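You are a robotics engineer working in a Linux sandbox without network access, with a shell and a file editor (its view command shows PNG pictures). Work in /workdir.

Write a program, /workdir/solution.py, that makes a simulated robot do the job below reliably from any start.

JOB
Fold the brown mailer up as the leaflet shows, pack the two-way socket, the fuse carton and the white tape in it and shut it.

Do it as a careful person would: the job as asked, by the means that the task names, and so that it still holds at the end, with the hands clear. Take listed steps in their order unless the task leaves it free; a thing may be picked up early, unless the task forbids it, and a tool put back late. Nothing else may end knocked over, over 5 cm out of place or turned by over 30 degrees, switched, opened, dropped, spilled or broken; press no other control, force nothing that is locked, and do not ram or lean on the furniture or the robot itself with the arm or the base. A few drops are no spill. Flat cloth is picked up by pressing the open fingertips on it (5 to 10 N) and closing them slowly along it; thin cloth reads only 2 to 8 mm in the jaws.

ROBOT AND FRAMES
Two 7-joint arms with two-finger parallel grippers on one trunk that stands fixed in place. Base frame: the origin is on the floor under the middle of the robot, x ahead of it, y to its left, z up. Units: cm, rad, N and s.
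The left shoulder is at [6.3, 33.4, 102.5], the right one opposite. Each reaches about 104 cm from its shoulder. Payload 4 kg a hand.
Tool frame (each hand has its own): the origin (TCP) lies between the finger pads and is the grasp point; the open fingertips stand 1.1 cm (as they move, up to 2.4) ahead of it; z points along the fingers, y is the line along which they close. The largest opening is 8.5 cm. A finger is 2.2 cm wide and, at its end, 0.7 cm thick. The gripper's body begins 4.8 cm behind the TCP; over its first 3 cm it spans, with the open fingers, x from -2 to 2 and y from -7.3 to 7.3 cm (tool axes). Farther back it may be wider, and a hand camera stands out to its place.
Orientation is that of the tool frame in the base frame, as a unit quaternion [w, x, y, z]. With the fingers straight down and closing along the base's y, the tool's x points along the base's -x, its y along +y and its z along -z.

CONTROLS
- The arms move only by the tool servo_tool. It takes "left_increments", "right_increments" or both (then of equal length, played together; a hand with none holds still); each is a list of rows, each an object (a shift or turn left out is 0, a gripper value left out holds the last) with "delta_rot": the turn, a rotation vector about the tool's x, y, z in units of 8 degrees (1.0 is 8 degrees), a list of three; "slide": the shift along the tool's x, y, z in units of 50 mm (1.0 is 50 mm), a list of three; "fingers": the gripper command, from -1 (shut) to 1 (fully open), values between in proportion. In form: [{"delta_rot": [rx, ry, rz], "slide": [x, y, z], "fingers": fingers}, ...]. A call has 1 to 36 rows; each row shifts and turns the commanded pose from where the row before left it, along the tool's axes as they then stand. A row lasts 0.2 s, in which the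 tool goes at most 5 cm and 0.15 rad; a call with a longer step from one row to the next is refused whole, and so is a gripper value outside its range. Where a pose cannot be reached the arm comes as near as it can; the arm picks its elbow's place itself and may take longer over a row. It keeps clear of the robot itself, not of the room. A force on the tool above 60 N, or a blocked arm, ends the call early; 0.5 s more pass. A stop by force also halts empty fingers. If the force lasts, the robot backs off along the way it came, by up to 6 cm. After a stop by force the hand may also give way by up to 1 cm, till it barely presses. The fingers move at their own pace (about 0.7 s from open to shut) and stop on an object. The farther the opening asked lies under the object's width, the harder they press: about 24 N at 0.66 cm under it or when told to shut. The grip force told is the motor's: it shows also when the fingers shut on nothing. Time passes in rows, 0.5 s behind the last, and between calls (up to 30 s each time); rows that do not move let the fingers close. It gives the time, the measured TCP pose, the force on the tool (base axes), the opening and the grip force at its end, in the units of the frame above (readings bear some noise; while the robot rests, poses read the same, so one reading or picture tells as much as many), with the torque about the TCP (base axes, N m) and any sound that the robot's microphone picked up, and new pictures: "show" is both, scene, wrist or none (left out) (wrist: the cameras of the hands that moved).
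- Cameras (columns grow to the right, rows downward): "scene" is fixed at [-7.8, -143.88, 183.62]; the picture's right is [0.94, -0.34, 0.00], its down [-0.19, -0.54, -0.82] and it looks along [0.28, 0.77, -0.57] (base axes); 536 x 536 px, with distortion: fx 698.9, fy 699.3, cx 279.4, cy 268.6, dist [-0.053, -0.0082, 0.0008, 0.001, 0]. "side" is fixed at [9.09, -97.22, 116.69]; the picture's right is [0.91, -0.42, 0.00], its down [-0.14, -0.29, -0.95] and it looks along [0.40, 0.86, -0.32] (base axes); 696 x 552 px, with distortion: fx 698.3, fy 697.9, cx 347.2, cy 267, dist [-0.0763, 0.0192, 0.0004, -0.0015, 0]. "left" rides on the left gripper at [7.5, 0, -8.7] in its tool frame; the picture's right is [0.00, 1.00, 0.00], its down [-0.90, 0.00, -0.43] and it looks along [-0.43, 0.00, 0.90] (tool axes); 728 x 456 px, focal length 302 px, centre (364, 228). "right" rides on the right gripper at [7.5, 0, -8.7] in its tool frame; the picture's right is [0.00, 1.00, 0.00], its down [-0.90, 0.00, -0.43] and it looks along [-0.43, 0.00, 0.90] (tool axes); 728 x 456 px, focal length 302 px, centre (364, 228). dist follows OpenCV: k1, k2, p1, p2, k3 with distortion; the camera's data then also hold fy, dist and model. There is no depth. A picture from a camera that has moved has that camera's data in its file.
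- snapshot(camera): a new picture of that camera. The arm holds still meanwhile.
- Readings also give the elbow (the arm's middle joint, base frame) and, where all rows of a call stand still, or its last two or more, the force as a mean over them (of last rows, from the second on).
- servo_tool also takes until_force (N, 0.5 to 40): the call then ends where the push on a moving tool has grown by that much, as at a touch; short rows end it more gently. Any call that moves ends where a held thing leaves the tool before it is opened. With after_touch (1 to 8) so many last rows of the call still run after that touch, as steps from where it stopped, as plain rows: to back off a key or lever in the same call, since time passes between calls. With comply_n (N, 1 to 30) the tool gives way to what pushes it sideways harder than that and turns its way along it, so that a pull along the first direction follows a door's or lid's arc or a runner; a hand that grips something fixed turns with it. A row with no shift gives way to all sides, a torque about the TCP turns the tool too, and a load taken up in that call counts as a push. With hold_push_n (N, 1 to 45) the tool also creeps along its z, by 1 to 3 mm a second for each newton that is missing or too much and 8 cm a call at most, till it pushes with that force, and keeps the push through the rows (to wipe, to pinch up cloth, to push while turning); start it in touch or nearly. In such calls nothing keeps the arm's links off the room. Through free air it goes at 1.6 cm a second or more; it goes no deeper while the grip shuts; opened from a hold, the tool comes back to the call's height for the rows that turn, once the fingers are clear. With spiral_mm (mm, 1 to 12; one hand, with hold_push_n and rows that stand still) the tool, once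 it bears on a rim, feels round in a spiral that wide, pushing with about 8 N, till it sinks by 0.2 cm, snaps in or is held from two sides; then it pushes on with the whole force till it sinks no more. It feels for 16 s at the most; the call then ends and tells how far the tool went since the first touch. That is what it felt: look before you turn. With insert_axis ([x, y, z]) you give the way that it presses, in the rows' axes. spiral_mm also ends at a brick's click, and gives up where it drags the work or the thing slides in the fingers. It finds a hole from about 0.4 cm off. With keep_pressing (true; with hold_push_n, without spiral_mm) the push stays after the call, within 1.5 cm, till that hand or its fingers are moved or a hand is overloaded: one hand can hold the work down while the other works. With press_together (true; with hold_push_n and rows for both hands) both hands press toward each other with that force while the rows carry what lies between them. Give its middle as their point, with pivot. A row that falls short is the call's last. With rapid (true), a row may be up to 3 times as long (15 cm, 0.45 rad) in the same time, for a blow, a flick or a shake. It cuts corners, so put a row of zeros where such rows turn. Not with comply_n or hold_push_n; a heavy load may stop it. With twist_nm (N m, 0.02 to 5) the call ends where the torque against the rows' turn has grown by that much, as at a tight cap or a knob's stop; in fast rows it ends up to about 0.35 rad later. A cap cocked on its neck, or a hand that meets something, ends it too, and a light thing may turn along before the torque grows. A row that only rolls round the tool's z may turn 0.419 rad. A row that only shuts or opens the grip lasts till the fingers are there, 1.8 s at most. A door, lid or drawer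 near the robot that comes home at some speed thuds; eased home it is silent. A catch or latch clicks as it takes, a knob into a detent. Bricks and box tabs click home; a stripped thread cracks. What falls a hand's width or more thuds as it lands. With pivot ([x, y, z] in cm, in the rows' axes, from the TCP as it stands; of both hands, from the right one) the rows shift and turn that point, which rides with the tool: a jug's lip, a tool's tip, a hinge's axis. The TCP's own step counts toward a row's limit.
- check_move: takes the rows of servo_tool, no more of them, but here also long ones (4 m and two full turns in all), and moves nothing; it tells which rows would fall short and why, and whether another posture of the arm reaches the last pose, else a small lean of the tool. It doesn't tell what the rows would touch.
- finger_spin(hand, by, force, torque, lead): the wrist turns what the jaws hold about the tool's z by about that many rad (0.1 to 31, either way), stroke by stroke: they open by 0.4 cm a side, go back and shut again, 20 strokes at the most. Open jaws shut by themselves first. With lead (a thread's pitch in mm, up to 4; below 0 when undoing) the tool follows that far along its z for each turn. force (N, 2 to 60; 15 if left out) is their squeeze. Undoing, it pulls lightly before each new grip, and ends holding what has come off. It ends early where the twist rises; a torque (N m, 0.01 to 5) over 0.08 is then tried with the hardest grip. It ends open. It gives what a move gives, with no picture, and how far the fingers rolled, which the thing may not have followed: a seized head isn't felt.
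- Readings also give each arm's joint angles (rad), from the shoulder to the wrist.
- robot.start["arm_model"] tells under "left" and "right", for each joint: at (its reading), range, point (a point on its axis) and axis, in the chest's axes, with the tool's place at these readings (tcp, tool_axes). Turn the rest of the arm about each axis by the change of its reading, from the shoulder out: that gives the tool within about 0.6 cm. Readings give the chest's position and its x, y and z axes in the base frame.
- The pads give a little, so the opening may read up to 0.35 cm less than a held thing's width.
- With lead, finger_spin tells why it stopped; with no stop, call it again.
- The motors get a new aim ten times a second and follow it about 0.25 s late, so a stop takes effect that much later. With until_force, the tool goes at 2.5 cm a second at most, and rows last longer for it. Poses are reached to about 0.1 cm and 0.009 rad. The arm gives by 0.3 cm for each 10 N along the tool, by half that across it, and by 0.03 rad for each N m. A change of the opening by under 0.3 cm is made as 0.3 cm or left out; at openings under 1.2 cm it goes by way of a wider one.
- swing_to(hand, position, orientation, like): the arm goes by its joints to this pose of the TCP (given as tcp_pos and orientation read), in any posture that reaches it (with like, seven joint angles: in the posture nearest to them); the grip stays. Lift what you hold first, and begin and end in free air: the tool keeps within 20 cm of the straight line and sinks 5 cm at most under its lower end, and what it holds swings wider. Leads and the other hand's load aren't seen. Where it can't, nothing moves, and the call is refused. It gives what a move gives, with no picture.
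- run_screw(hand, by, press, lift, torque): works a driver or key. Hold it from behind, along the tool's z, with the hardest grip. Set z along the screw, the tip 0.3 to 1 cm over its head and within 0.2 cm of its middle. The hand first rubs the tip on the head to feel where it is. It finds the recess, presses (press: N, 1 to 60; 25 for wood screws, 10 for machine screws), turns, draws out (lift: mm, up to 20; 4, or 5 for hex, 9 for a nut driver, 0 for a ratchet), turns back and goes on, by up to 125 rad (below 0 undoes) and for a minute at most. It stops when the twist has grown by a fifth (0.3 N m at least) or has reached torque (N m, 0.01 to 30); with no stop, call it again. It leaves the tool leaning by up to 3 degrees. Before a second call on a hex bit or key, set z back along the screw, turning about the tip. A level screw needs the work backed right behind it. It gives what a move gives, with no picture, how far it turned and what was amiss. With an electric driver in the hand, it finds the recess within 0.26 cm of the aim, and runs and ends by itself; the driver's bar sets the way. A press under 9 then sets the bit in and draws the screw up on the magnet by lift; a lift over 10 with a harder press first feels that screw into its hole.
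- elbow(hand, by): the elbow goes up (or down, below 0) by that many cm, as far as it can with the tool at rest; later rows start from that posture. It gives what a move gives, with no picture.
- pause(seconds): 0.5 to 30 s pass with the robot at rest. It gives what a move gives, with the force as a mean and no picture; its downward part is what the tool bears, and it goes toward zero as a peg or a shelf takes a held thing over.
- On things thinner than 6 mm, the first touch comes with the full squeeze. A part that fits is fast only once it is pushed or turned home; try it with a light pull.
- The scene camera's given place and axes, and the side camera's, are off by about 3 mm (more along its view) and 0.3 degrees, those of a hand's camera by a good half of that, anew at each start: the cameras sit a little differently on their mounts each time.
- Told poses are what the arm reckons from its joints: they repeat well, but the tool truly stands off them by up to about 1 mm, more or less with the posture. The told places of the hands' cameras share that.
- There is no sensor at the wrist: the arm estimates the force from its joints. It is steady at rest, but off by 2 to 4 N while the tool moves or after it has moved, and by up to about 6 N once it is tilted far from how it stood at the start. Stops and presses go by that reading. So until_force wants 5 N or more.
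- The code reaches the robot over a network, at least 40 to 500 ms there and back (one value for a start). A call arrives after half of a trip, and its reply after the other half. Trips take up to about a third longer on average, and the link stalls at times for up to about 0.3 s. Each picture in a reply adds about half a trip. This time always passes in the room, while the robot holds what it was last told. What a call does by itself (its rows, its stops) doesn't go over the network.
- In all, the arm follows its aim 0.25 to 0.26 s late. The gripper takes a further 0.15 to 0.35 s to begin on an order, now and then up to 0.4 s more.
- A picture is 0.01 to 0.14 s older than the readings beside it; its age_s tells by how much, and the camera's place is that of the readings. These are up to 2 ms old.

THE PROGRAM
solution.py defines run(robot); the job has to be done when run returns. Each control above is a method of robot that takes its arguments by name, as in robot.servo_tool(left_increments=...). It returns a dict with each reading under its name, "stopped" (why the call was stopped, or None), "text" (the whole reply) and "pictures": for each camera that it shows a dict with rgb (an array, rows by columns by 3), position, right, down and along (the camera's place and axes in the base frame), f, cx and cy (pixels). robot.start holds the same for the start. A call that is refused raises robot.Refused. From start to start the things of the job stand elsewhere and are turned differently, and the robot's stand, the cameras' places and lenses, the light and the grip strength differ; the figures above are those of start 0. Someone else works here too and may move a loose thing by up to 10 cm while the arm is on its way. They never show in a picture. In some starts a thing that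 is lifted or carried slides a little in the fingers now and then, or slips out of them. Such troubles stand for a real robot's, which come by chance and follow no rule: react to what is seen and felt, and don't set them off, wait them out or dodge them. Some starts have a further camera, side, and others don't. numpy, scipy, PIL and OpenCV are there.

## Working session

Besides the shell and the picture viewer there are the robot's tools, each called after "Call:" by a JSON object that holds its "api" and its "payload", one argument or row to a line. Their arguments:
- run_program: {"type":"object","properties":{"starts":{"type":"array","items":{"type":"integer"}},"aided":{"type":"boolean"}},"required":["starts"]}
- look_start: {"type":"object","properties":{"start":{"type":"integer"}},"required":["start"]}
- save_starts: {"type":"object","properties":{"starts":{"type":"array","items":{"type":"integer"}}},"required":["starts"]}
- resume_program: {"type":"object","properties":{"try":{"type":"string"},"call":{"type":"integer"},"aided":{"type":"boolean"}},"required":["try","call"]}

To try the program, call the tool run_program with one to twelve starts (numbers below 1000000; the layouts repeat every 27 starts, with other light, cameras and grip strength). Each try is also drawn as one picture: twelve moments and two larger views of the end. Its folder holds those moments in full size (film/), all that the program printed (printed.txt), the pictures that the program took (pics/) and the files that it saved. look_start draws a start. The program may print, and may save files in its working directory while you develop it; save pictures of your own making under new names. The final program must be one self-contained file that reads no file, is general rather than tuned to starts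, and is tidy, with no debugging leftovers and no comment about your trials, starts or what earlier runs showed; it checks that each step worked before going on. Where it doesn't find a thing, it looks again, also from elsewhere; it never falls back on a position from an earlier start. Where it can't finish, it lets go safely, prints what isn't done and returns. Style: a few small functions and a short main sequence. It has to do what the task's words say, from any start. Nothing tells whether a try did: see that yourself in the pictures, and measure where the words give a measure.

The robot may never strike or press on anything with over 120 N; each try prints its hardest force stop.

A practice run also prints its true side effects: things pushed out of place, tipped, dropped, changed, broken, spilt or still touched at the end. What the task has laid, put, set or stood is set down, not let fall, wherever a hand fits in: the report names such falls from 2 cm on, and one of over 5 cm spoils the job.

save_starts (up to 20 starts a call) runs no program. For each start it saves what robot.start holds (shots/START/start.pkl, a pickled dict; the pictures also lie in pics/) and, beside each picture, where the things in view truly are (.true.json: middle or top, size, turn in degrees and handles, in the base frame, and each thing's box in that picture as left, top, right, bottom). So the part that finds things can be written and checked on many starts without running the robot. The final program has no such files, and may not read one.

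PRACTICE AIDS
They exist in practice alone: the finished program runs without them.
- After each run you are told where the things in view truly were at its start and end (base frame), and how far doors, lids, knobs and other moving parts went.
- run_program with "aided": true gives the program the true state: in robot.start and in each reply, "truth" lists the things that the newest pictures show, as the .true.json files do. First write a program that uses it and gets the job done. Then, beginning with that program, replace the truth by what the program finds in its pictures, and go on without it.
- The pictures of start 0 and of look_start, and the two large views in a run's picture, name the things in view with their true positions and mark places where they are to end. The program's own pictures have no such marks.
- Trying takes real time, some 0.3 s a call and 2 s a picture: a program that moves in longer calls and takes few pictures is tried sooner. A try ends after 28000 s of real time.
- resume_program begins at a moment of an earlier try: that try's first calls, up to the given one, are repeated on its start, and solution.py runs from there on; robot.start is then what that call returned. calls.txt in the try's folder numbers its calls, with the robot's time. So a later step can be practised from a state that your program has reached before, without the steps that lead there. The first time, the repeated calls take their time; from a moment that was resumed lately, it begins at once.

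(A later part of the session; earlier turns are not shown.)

View /workdir/dev/m.png

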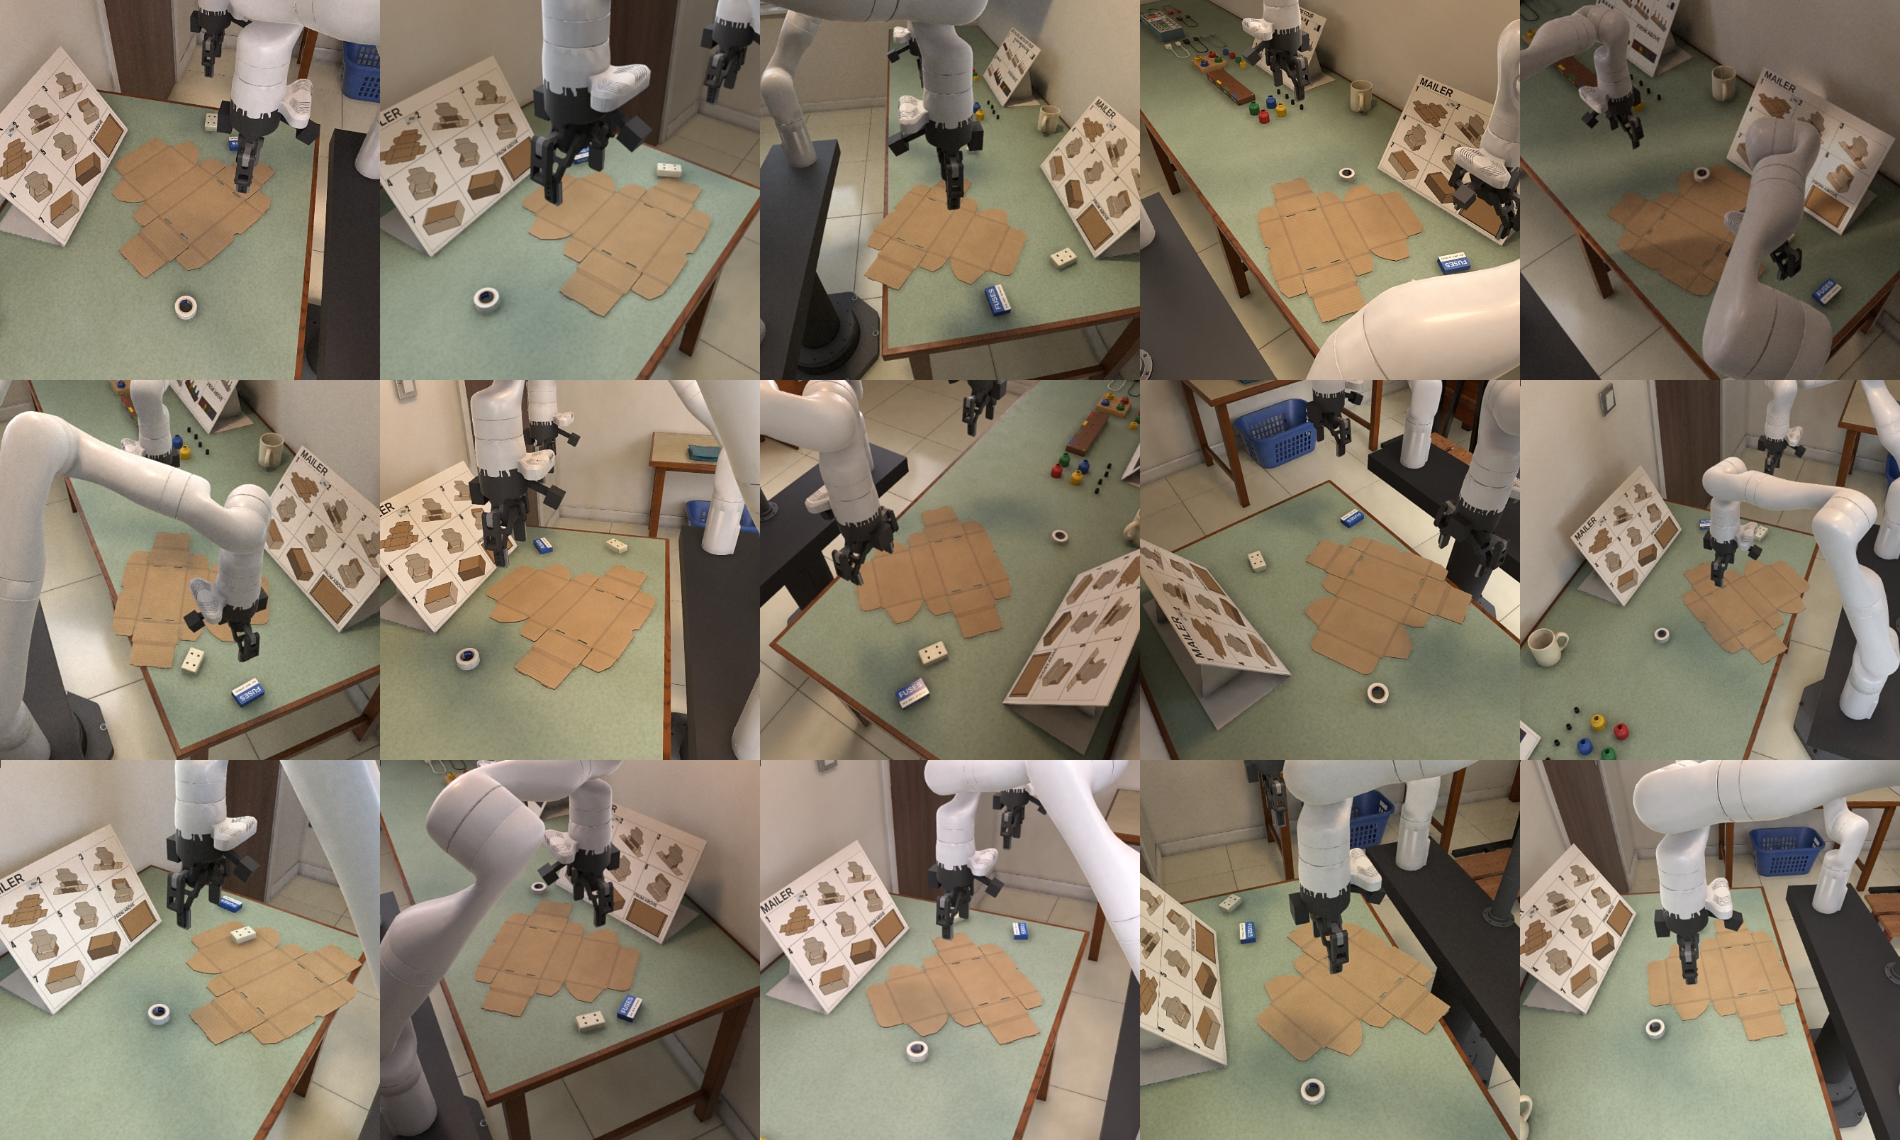

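```bash
cd /workdir; cat > dev/lib0.py <<'E'
import numpy as np, cv2
from scipy.spatial.transform import Rotation as Rot

def quat_to_R(q): return Rot.from_quat([q[1],q[2],q[3],q[0]]).as_matrix()
def R_to_quat(R):
    x,y,z,w=Rot.from_matrix(R).as_quat(); return [float(w),float(x),float(y),float(z)]
def unit(v):
    v=np.asarray(v,float); return v/np.linalg.norm(v)
def frame(z,y):
    z=unit(z); y=np.asarray(y,float); y=unit(y-z*(y@z)); return np.column_stack([np.cross(y,z),y,z])
def rz(a): return Rot.from_euler('z',a,degrees=True).as_matrix()
def rx(a): return Rot.from_euler('x',a,degrees=True).as_matrix()
def ry(a): return Rot.from_euler('y',a,degrees=True).as_matrix()
DOWN=frame([0,0,-1],[0,1,0])
class Rig:
    def __init__(s,robot):
        s.r=robot; s.last=robot.start
    def pose(s,h): return np.array(s.last[h+'_tcp_pos']),quat_to_R(s.last[h+'_orientation'])
    def rows(s,h,way,step=4.0,turn=0.14):
        p,R=s.pose(h); out=[]
        for w in way:
            q,Q=np.asarray(w[0],float),w[1]
            rv=Rot.from_matrix(R.T@Q).as_rotvec()
            n=max(1,int(np.ceil(max(np.linalg.norm(q-p)/step,np.linalg.norm(rv)/turn))))
            d=(q-p)/n
            for i in range(n):
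                row={'slide':(R.T@d/5).tolist(),'delta_rot':(np.degrees(rv/n)/8).tolist()}
                if len(w)>2 and w[2] is not None: row['fingers']=float(np.clip(w[2]/4.25-1,-1,1))
                out.append(row); R=R@Rot.from_rotvec(rv/n).as_matrix()
            p=q
        return out
    def go(s,h,way,step=4.0,turn=0.14,**k):
        rows=s.rows(h,way,step,turn)
        for i in range(0,len(rows),36):
            s.last=s.r.servo_tool(**{h+'_increments':rows[i:i+36]},**k)
            if s.last['stopped']: print('stopped',s.last['stopped']); break
        p,R=s.pose(h)
        print(h,'t',s.last['t'],'err',np.round(p-way[-1][0],2),np.round(np.degrees(Rot.from_matrix(R@way[-1][1].T).as_rotvec()),1),'F',s.last[h+'_force'],'w',s.last[h+'_width'])
        return s.last
    def snap(s,c):
        r=s.r.snapshot(camera=c); return r
E
cat > dev/t1.py <<'E'
def run(robot):
    g=Rig(robot)
    print([t['name'] for t in robot.start['truth']])
    c=np.array([45.9,3.8,72.3]); M=rz(-131)
    # leaflet at 80.7,13.5 yaw -70
    n=rz(-70)@np.array([0,1,0]); L=np.array([80.7,13.5,85.3])
    g.go('right',[([45,-40,105],DOWN)])
    look=unit(n*0.8+np.array([0,0,-0.6]))
    cam=frame(look,rz(-70)@np.array([1,0,0]))
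    # tool from camera: along = -0.43x+0.9z
    Rt=cam@ry(25.5)
    for dist,off in ((34,[0,0,0]),):
        pc=L-look*dist
        pt=pc-Rt@np.array([7.5,0,-8.7])
        print(robot.check_move(left_increments=g.rows('left',[(pt,Rt)],100,1))['text'])
    Rt=frame(look,rz(-70)@np.array([-1,0,0]))@ry(25.5)
    for dist,off in ((36,[0,0,0]),(26,[8,0,4]),(26,[-8,0,4]),(26,[8,-3,-3]),(26,[-8,-3,-3])):
        pc=L-look*dist+rz(-70)@np.array(off)
        pt=pc-Rt@np.array([7.5,0,-8.7])
        g.go('left',[(pt,Rt)])
        r=g.snap('left')
    print(r.keys(), r['text'])
    Rt=DOWN@ry(25.5)
    g.go('left',[([45,4,105],DOWN)])
    for pc in ([48,0,112],[40,10,97],[40,-6,97],[52,-10,97],[52,8,97]):
        pt=np.array(pc)-Rt@np.array([7.5,0,-8.7])
        g.go('left',[(pt,Rt)])
        r=g.snap('left')
    print([t['name'] for t in r['truth']])
E
cat dev/lib0.py dev/t1.py > solution.py
```

```text
(no output)
```

Call:
{"api": "run_program", "payload": {
  "starts": [23],
  "aided": true
}}

```text
start 23: the program ran to its end; ended at 26 s after 23 calls; force stops 0; side effects: none; picture: runs/003_start23/film.png
truly, at the start (base frame, cm): brown mailer middle [45.9, 3.8, 72.2], turned -131.0 degrees; two-way socket middle [48.7, -26.1, 73.0], turned -8.0 degrees; brown mailer inside top [46.2, 3.5, 72.3], turned -131.0 degrees; fuse carton middle [59.1, -26.4, 72.9], turned 39.0 degrees; white tape middle [58.3, 29.2, 72.9], turned 149.0 degrees; brown mailer left front ear middle [47.3, 18.5, 72.2], turned to -0.0 degrees (shut 90.0, open 0.0); brown mailer left wall top middle [56.8, 16.2, 72.2], turned to -0.0 degrees (shut 90.0, open 0.0); brown mailer left outer wall middle [54.5, 13.5, 72.2], turned to 0.0 degrees (shut 90.0, open 0.0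); brown mailer left inner wall middle [59.0, 18.7, 72.2], turned to -0.0 degrees (shut 90.0, open 0.0); brown mailer front wall middle [39.3, 9.6, 72.2], turned to -0.0 degrees (shut 90.0, open 0.0); brown mailer right lid wing middle [51.8, -16.0, 72.2], turned to -0.0 degrees (shut 90.0, open 0.0); brown mailer left back ear middle [60.3, 7.1, 72.2], turned to -0.0 degrees (shut 90.0, open 0.0); brown mailer right back ear middle [44.5, -11.0, 72.2], turned to -0.0 degrees (shut 90.0, open 0.0); mailer leaflet middle [80.7, 13.5, 85.3], turned -70.0 degrees; brown mailer back wall middle [52.5, -2.0, 72.2], turned to 0.0 degrees (shut 90.0, open 0.0); brown mailer lid middle [59.0, -7.7, 72.2], turned to -0.0 degrees (shut 90.0, open 0.0)
truly, at the end (base frame, cm): brown mailer middle [45.9, 3.8, 72.2], turned -131.0 degrees; two-way socket middle [48.7, -26.1, 73.0], turned -8.0 degrees; brown mailer inside top [46.2, 3.5, 72.3], turned -131.0 degrees; fuse carton middle [59.1, -26.4, 72.9], turned 39.0 degrees; white tape middle [58.3, 29.2, 72.9], turned 149.0 degrees; brown mailer left back ear middle [60.3, 7.1, 72.2], turned to -0.0 degrees (shut 90.0, open 0.0); brown mailer left outer wall middle [54.5, 13.5, 72.2], turned to 0.0 degrees (shut 90.0, open 0.0); brown mailer left wall top middle [56.8, 16.2, 72.2], turned to -0.0 degrees (shut 90.0, open 0.0); brown mailer back wall middle [52.5, -2.0, 72.2], turned to 0.0 degrees (shut 90.0, open 0.0); brown mailer left inner wall middle [59.0, 18.7, 72.2], turned to -0.0 degrees (shut 90.0, open 0.0); brown mailer left front ear middle [47.3, 18.5, 72.2], turned to -0.0 degrees (shut 90.0, open 0.0); brown mailer left lid wing middle [66.3, 0.5, 72.2], turned to -0.0 degrees (shut 90.0, open 0.0); brown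 mailer front wall middle [39.3, 9.6, 72.2], turned to -0.0 degrees (shut 90.0, open 0.0); brown mailer lid middle [59.0, -7.7, 72.2], turned to -0.0 degrees (shut 90.0, open 0.0); brown mailer right back ear middle [44.5, -11.0, 72.2], turned to -0.0 degrees (shut 90.0, open 0.0); mailer leaflet middle [80.7, 13.5, 85.3], turned -70.0 degrees
truly, parts that move: brown mailer left front ear turns from 90 (shut) to 0 (open) degrees: -0 at the start, -0 to -0 on the way, -0 at the end; brown mailer left wall top turns from 90 (shut) to 0 (open) degrees: -0 at the start, -0 to -0 on the way, -0 at the end; brown mailer left outer wall turns from 90 (shut) to 0 (open) degrees: 0 at the start, 0 to 0 on the way, 0 at the end; brown mailer left inner wall turns from 90 (shut) to 0 (open) degrees: -0 at the start, -0 to -0 on the way, -0 at the end; brown mailer front wall turns from 90 (shut) to 0 (open) degrees: -0 at the start, -0 to -0 on the way, -0 at the end; brown mailer right lid wing turns from 90 (shut) to 0 (open) degrees: -0 at the start, -0 to -0 on the way, -0 at the end; brown mailer left back ear turns from 90 (shut) to 0 (open) degrees: -0 at the start, -0 to -0 on the way, -0 at the end; brown mailer right back ear turns from 90 (shut) to 0 (open) degrees: -0 at the start, -0 to -0 on the way, -0 at the end
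['brown mailer', 'two-way socket', 'brown mailer inside', 'fuse carton', 'white tape', 'brown mailer left front ear', 'brown mailer left wall top', 'brown mailer left outer wall', 'brown mailer left inner wall', 'brown mailer front wall', 'brown mailer right lid wing', 'brown mailer left back ear', 'brown mailer right back ear', 'mailer leaflet', 'brown mailer back wall', 'brown mailer lid']
right t 1.6 err [-0.03 -0.06  0.  ] [ 0.3 -0.1  0. ] F [1.0, -0.2, -1.1] w 8.51
left hand would fall short: row 2, 3 (row 2: joint 6, 7 at its end (1 is at the shoulder); short by 3.2 cm and 0.489 rad; another posture of the arm reaches the last pose)
left t 3.3 err [-0.02 -0.05  0.02] [ 0.1  0.3 -0. ] F [-0.8, 2.0, -1.4] w 8.51
left t 4.8 err [-0.03  0.02  0.03] [-0.1 -0.   0. ] F [-0.3, 3.2, -0.7] w 8.51
left t 7.2 err [ 0.09 -0.08 -0.06] [-0.1 -0.2 -0. ] F [0.1, 1.5, -1.1] w 8.51
left t 9.7 err [-0.01  0.12  0.14] [-0.2 -0.3 -0. ] F [-1.2, 1.0, -1.5] w 8.51
left t 12.1 err [ 0.01 -0.15 -0.02] [ 0.   0.2 -0.1] F [-1.9, -0.1, -0.9] w 8.51
dict_keys(['stopped', 'text', 'taken', 'truth', 'pictures']) taken
left t 14.4 err [-0.03  0.    0.01] [ 0.3 -0.1  0.1] F [-1.2, 0.0, -0.7] w 8.51
left t 16.2 err [-0.17  0.08  0.04] [-0.1 -0.8  0. ] F [-0.4, -0.7, -0.3] w 8.51
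left t 18.2 err [-0.05  0.03  0.03] [-0.4  0.  -0.1] F [0.5, -1.0, -2.1] w 8.51
left t 20.8 err [ 0.11  0.07 -0.03] [ 0.3 -0.1 -0.2] F [0.2, 0.1, 0.2] w 8.51
left t 23.0 err [-2.98  1.1  -0.05] [-0.1  0.   0.2] F [-0.2, -0.2, -0.5] w 8.51
left t 26.0 err [-0.04 -0.15 -0.12] [-0.1  0.   0.2] F [-0.4, 0.3, -0.7] w 8.51
['brown mailer', 'two-way socket', 'brown mailer inside', 'fuse carton', 'white tape', 'brown mailer left back ear', 'brown mailer left outer wall', 'brown mailer left wall top', 'brown mailer back wall', 'brown mailer left inner wall', 'brown mailer left front ear', 'brown mailer left lid wing', 'brown mailer front wall', 'brown mailer lid', 'brown mailer right back ear', 'mailer leaflet']
```

```bash
cd /workdir; ls runs/003_start23 runs/003_start23/*/; cat runs/003_start23/calls.txt | cut -c1-200 | head -8; python3 - <<'E'
import cv2,numpy as np,glob
fs=sorted(glob.glob('/workdir/runs/003_start23/pics/*left.png'))
print(fs)
ims=[cv2.imread(f) for f in fs[-10:-5]]
cv2.imwrite('/workdir/dev/m.png',np.vstack([np.hstack(ims[0:2]),np.hstack(ims[2:4])]))
E
```

```text
runs/003_start23:
calls.txt
film
film.png
pics
printed.txt
solution.py

runs/003_start23/film/:
00_0s.png
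01_0s.png
02_7s.png
03_7s.png
04_12s.png
05_12s.png
06_18s.png
07_18s.png
08_26s.png
09_26s.png
10_26s.png
11_26s.png

runs/003_start23/pics/:
000_left.json
000_left.png
000_right.json
000_right.png
000_scene.json
000_scene.png
000_side.json
000_side.png
004_left.json
004_left.png
006_left.json
006_left.png
009_left.json
009_left.png
011_left.json
011_left.png
013_left.json
013_left.png
017_left.json
017_left.png
020_left.json
020_left.png
022_left.json
022_left.png
024_left.json
024_left.png
027_left.json
027_left.png
1 1.6 s servo_tool
2 1.7 s check_move
3 3.3 s servo_tool
4 3.5 s snapshot
5 4.8 s servo_tool
6 4.9 s snapshot
7 7.2 s servo_tool
8 7.3 s snapshot
['/workdir/runs/003_start23/pics/000_left.png', '/workdir/runs/003_start23/pics/004_left.png', '/workdir/runs/003_start23/pics/006_left.png', '/workdir/runs/003_start23/pics/009_left.png', '/workdir/runs/003_start23/pics/011_left.png', '/workdir/runs/003_start23/pics/013_left.png', '/workdir/runs/003_start23/pics/017_left.png', '/workdir/runs/003_start23/pics/020_left.png', '/workdir/runs/003_start23/pics/022_left.png', '/workdir/runs/003_start23/pics/024_left.png', '/workdir/runs/003_start23/pics/027_left.png']
```

View /workdir/dev/m.png

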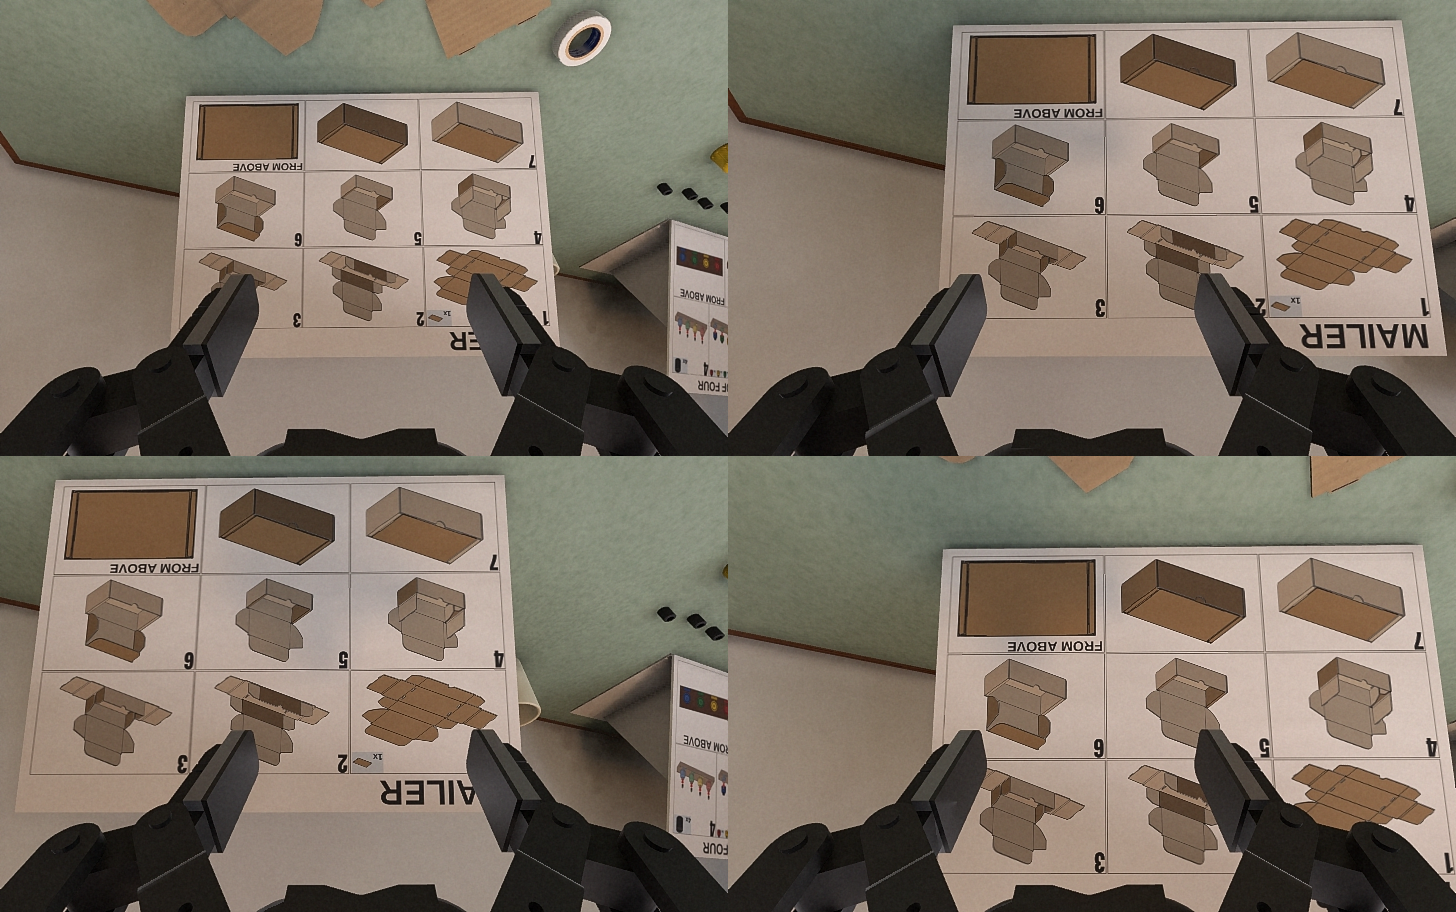

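```bash
cd /workdir; python3 - <<'E'
import cv2,numpy as np,glob
im=cv2.imread('/workdir/runs/003_start23/pics/009_left.png')[10:330,20:530]
im=cv2.rotate(im,cv2.ROTATE_180)
cv2.imwrite('/workdir/dev/m.png',cv2.resize(im,None,fx=3,fy=3,interpolation=cv2.INTER_CUBIC))
fs=sorted(glob.glob('/workdir/runs/003_start23/pics/*left.png'))
ims=[cv2.imread(f) for f in fs[-5:]]
cv2.imwrite('/workdir/dev/m2.png',np.vstack([np.hstack(ims[0:2]),np.hstack([ims[2],ims[4]])]))
E
```

```text
(no output)
```

View /workdir/dev/m.png

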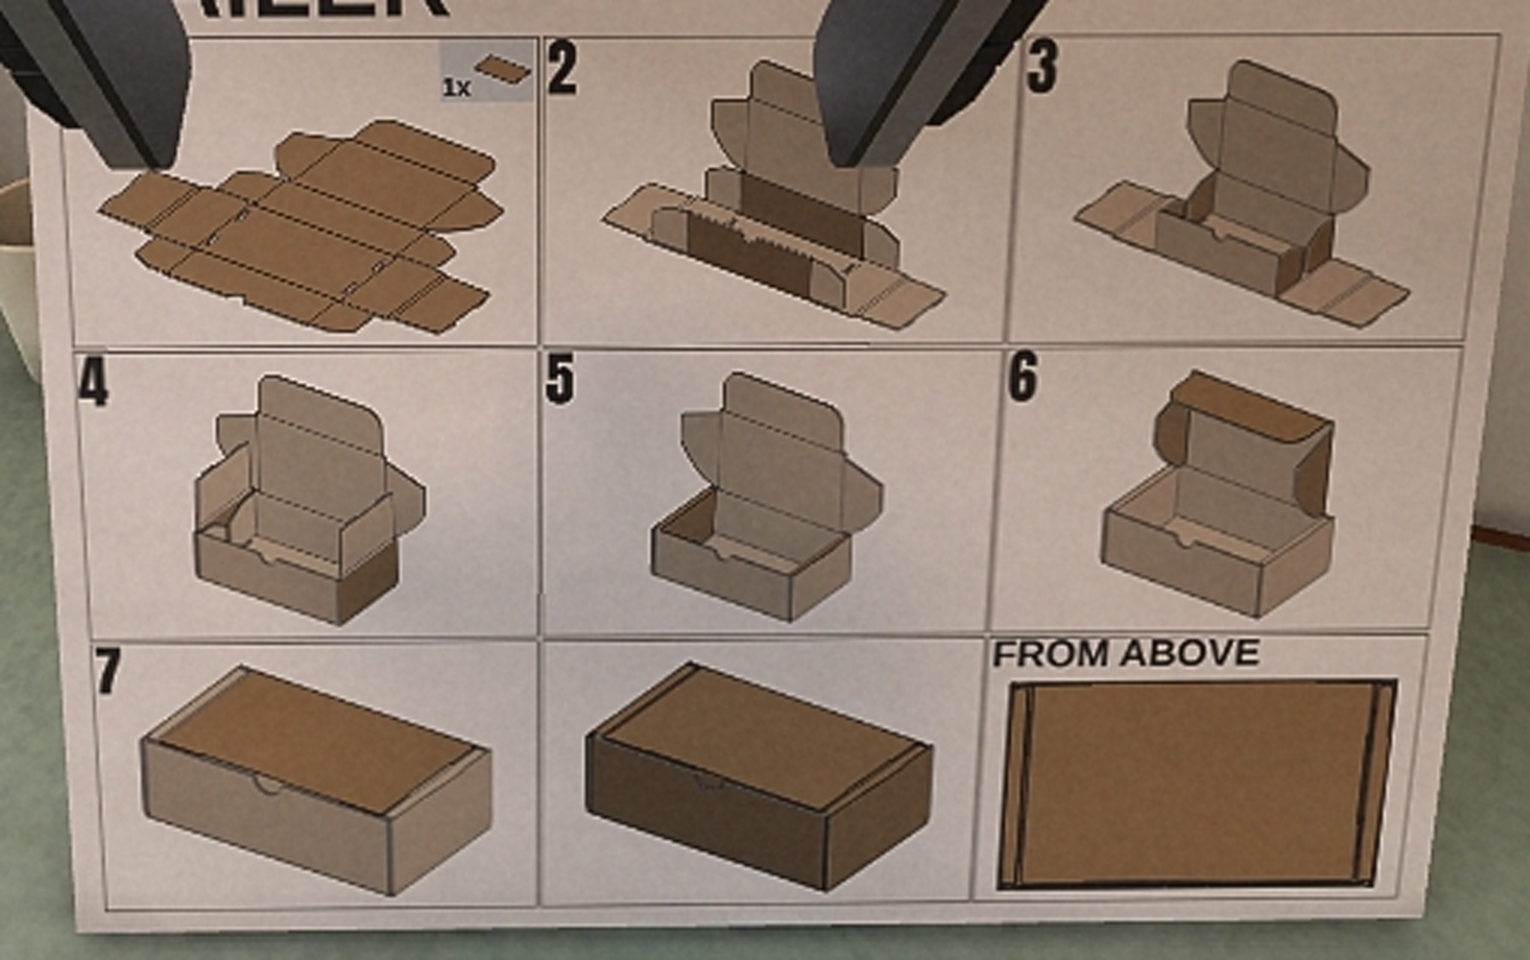

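View /workdir/dev/m2.png

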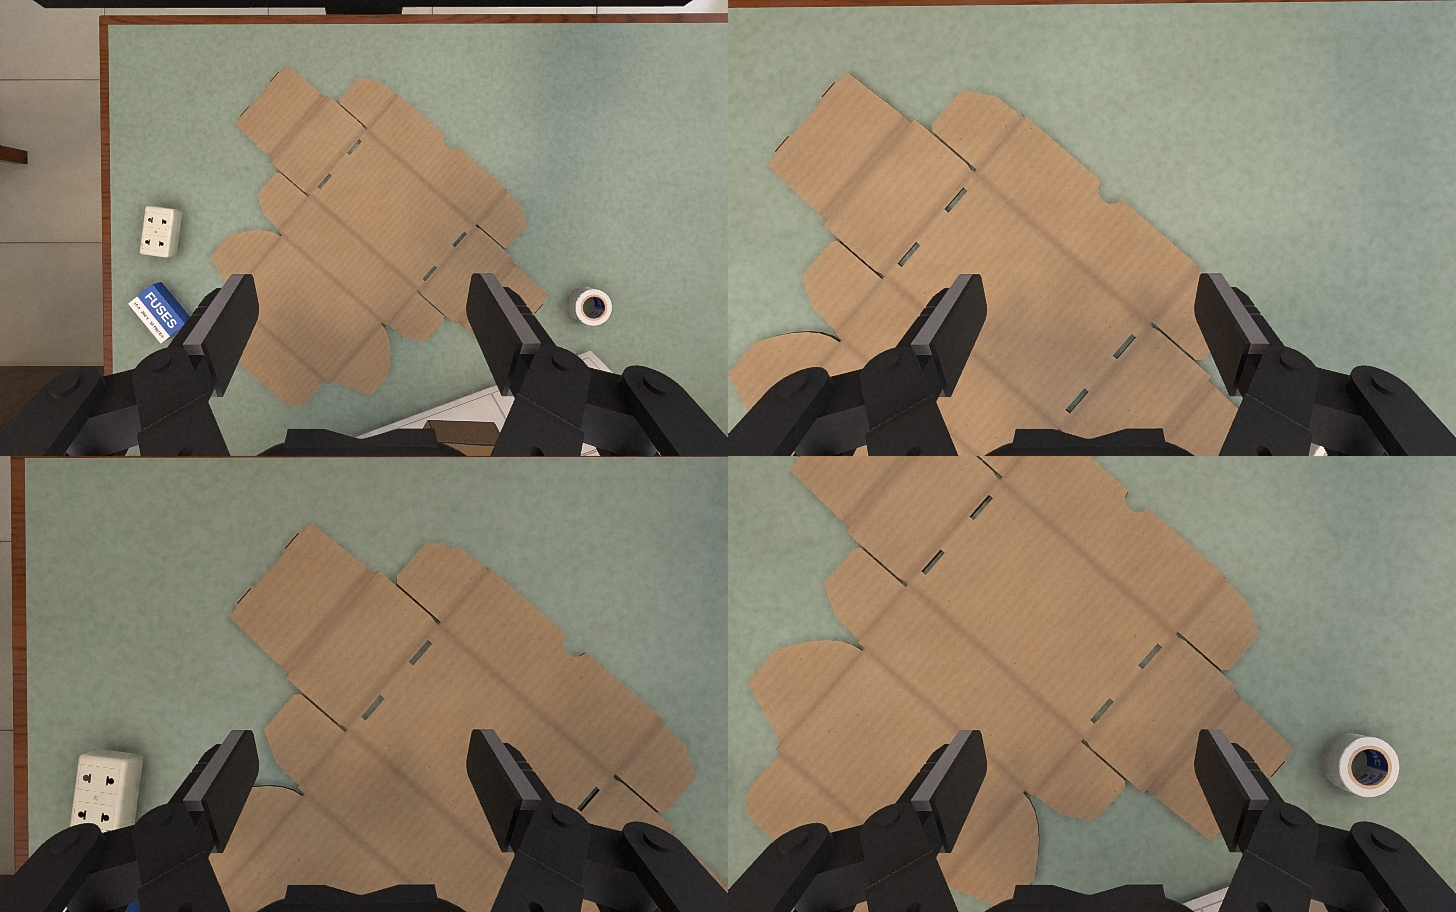

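```bash
cd /workdir; cat > dev/vis.py <<'E'
import cv2,numpy as np,json
def load(f):
    c=json.load(open(f[:-4]+'.json')); c['rgb']=cv2.imread(f)[:,:,::-1].copy(); return c
def project(c,P):
    P=np.asarray(P,float)-np.array(c['position'])
    z=P@np.array(c['along']); x=P@np.array(c['right'])/z; y=P@np.array(c['down'])/z
    if 'dist' in c:
        k1,k2,p1,p2,k3=c['dist']; r=x*x+y*y; k=1+r*(k1+r*(k2+r*k3))
        x,y=x*k+2*p1*x*y+p2*(r+2*x*x),y*k+p1*(r+2*y*y)+2*p2*x*y
    return np.stack([c['f']*x+c['cx'],c.get('fy',c['f'])*y+c['cy']],-1)
E
python3 - <<'E'
import sys; sys.path.insert(0,'/workdir/dev')
from vis import *
import glob
fs=sorted(glob.glob('/workdir/runs/003_start23/pics/*left.png'))
S=34
u,v=np.meshgrid(np.arange(-25,25,1/S),np.arange(30,-14,-1/S))
y=np.radians(-131.2)
P=np.stack([45.9+u*np.cos(y)-v*np.sin(y),3.8+u*np.sin(y)+v*np.cos(y),u*0+72.3],-1)
outs=[]
for f in [fs[-1],fs[-3],fs[-5]]:
    c=load(f); q=project(c,P).astype(np.float32)-0.5
    outs.append(cv2.remap(c['rgb'],q[...,0],q[...,1],cv2.INTER_CUBIC)[:,:,::-1].copy())
o=outs[2].copy()
for a in (outs[1],outs[0]):
    m=(a[...,2]>105)|((a[...,1]>100))
    m=cv2.erode(cv2.morphologyEx(m.astype(np.uint8),cv2.MORPH_CLOSE,np.ones((25,25))),np.ones((15,15)))>0
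    o[m]=a[m]
for k in range(-25,26):
    cv2.line(o,((k+25)*S,0),((k+25)*S,o.shape[0] if k%5==0 else 12),(255,0,0),1)
    if k%5==0: cv2.putText(o,str(k),((k+25)*S+2,25),0,0.6,(0,0,255),2)
for k in range(-14,31):
    cv2.line(o,(0,(30-k)*S),(o.shape[1] if k%5==0 else 12,(30-k)*S),(255,0,0),1)
    if k%5==0: cv2.putText(o,str(k),(14,(30-k)*S-2),0,0.6,(0,0,255),2)
cv2.imwrite('/workdir/dev/m.png',o)
E
```

```text
(no output)
```

View /workdir/dev/m.png

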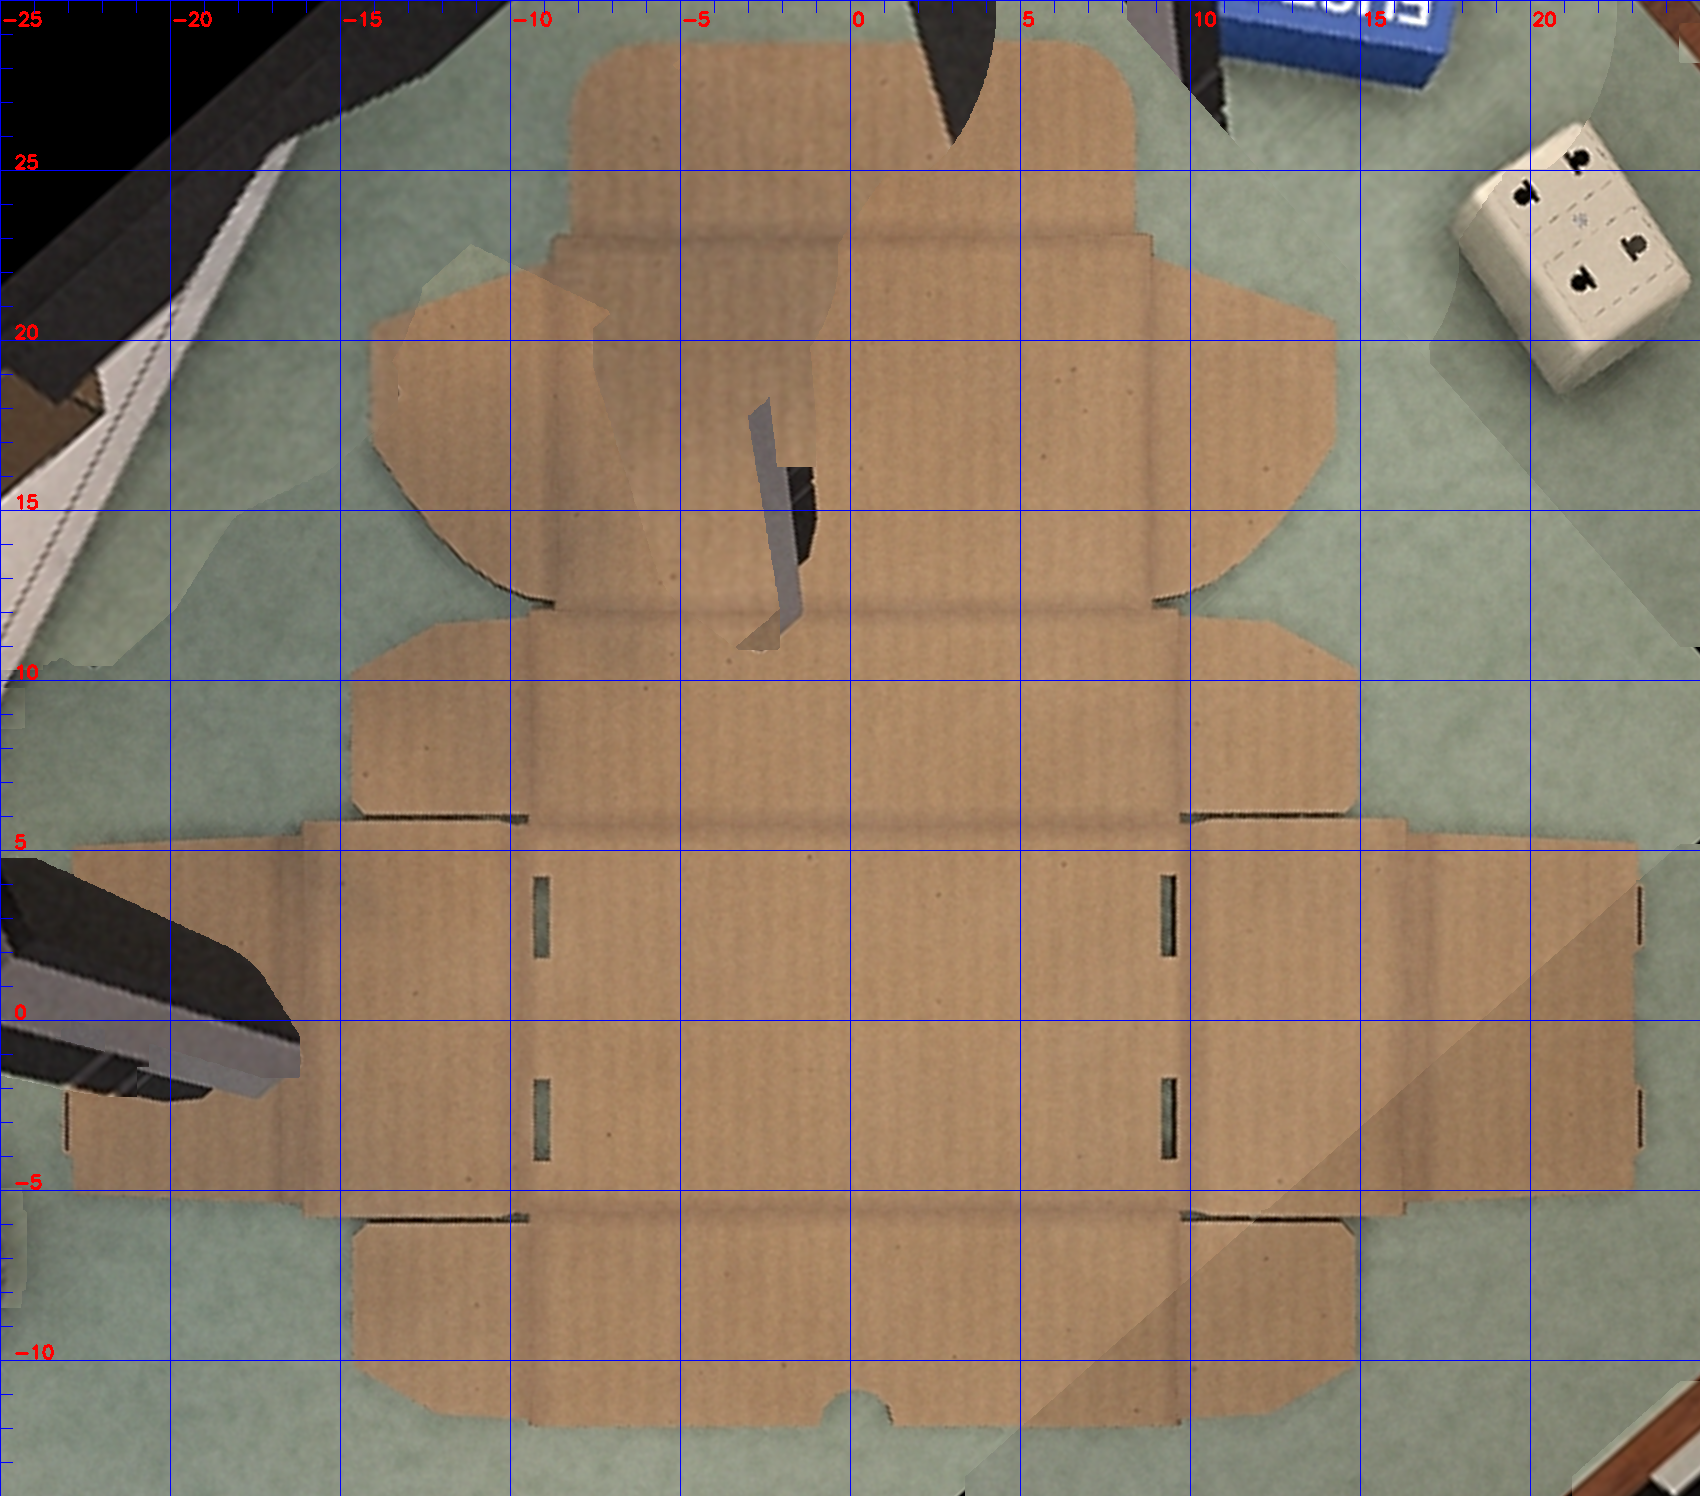

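```bash
cd /workdir; cat > dev/lib0.py <<'E'
import numpy as np, cv2
from scipy.spatial.transform import Rotation as Rot
np.set_printoptions(precision=2,suppress=True,linewidth=200)
def quat_to_R(q): return Rot.from_quat([q[1],q[2],q[3],q[0]]).as_matrix()
def R_to_quat(R):
    x,y,z,w=Rot.from_matrix(R).as_quat(); return [float(w),float(x),float(y),float(z)]
def unit(v):
    v=np.asarray(v,float); return v/np.linalg.norm(v)
def frame(z,y):
    z=unit(z); y=np.asarray(y,float); y=unit(y-z*(y@z)); return np.column_stack([np.cross(y,z),y,z])
def rz(a): return Rot.from_euler('z',a,degrees=True).as_matrix()
def rx(a): return Rot.from_euler('x',a,degrees=True).as_matrix()
def ry(a): return Rot.from_euler('y',a,degrees=True).as_matrix()
DOWN=frame([0,0,-1],[0,1,0])
def A(*a): return np.array(a,float)
class Rig:
    def __init__(s,robot):
        s.r=robot; s.last=robot.start; s.T={}; s.note(robot.start); s.c=np.zeros(3); s.M=np.eye(3)
    def note(s,r):
        s.fresh=set()
        for t in r.get('truth',[]): s.T[t['name'].replace('brown mailer ','')]=t; s.fresh.add(t['name'].replace('brown mailer ',''))
    def locate(s):
        m=s.T['brown mailer']; s.c=A(*m['centre'][:2],72.0); s.M=rz(m['yaw'])
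    def state(s):
        m=s.T['brown mailer']
        o=[f"{''.join(w[0] for w in n.split())}={t['now']:.0f}" for n,t in s.T.items() if 'now' in t and n in s.fresh and abs(t['now'])>0.6]
        return f"M{s.M.T@(np.array(m['centre'])-s.c)} y{m['yaw']:.0f} t{m['tilt']} "+' '.join(o)
    def pose(s,h): return np.array(s.last[h+'_tcp_pos']),quat_to_R(s.last[h+'_orientation'])
    def rows(s,h,way,step=4.0,turn=0.14):
        p,R=s.pose(h); out=[]
        for w in way:
            q,Q=np.asarray(w[0],float),w[1]
            rv=Rot.from_matrix(R.T@Q).as_rotvec()
            n=max(1,int(np.ceil(max(np.linalg.norm(q-p)/step,np.linalg.norm(rv)/turn))))
            d=(q-p)/n
            for i in range(n):
                row={'slide':(R.T@d/5).tolist(),'delta_rot':(np.degrees(rv/n)/8).tolist()}
                if len(w)>2 and w[2] is not None: row['fingers']=float(np.clip(w[2]/4.25-1,-1,1))
                out.append(row); R=R@Rot.from_rotvec(rv/n).as_matrix()
            p=q
        return out
    def go(s,h,way,step=4.0,turn=0.14,tag='',**k):
        rows=s.rows(h,way,step,turn)
        for i in range(0,len(rows),36):
            s.last=s.r.servo_tool(**{h+'_increments':rows[i:i+36]},**k); s.note(s.last)
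            if s.last['stopped']: print('stopped',s.last['stopped'][:150]); break
        p,R=s.pose(h)
        print(tag,h[0],s.last['t'],'e',s.M.T@(p-way[-1][0]),'%.1f'%np.degrees(Rot.from_matrix(R@way[-1][1].T).magnitude()),'F',s.M.T@s.last[h+'_force'],'w',s.last[h+'_width'],s.state(),s.last.get('sound',''))
        return s.last
    def tip(s,h,way,ahead=2.4,**k):
        return s.go(h,[(s.c+s.M@w[0]-s.M@w[1][:,2]*ahead,s.M@w[1],*w[2:]) for w in way],**k)
    def at(s,h,ahead=2.4):
        p,R=s.pose(h); return s.M.T@(p+R[:,2]*ahead-s.c)
    def snap(s,c):
        r=s.r.snapshot(camera=c); s.note(r); return r
# mailer frame: u right, v back. D: fingers down, camera toward the front (-v), closing along u
D=frame([0,0,-1],[-1,0,0])
E
cat > dev/t2.py <<'E'
def run(robot):
    g=Rig(robot); g.locate()
    g.go('right',[(A(45,-35,100),DOWN,0)])
    RL=ry(-30)@rz(-90)@D
    g.tip('left',[(A(-10,2,15),RL,0),(A(-6,2,2),RL,0)])
    g.tip('left',[(A(-6,2,-0.5),RL,0)],until_force=12,step=0.3)
    print(g.at('left'), g.last['text'])
    for i in range(3):
        g.last=robot.servo_tool(left_increments=[{}]*2); print(g.at('left'),g.last['left_force'])
    RR=D
    g.tip('right',[(A(6,-14,15),RR,0),(A(6,-14,1.5),RR,0)])
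    g.tip('right',[(A(6,-14,-0.5),RR,0)],until_force=6,step=0.2)
    z=g.at('right')[2]; print(g.at('right'))
    g.tip('right',[(A(6,-14,z+0.2),RR,0)])
    g.snap('side'); g.snap('right')
    for v in (-13.3,-13.1,-12.9,-12.7):
        g.tip('right',[(A(6,v,z+0.2),RR,0)],step=0.3)
    for a in (5,10,20,30,45,60):
        a=np.radians(a); r=5.95
        g.tip('right',[(A(6,-5.65-1.1-r*np.cos(a),z+0.2+r*np.sin(a)),RR,0)],step=0.4)
    g.snap('side')
    g.tip('right',[(A(6,-14,5),RR,0)],step=1)
    g.snap('side')
    g.last=robot.pause(seconds=5); g.note(g.last); print(g.state())
E
cat dev/lib0.py dev/t2.py > solution.py
```

```text
(no output)
```

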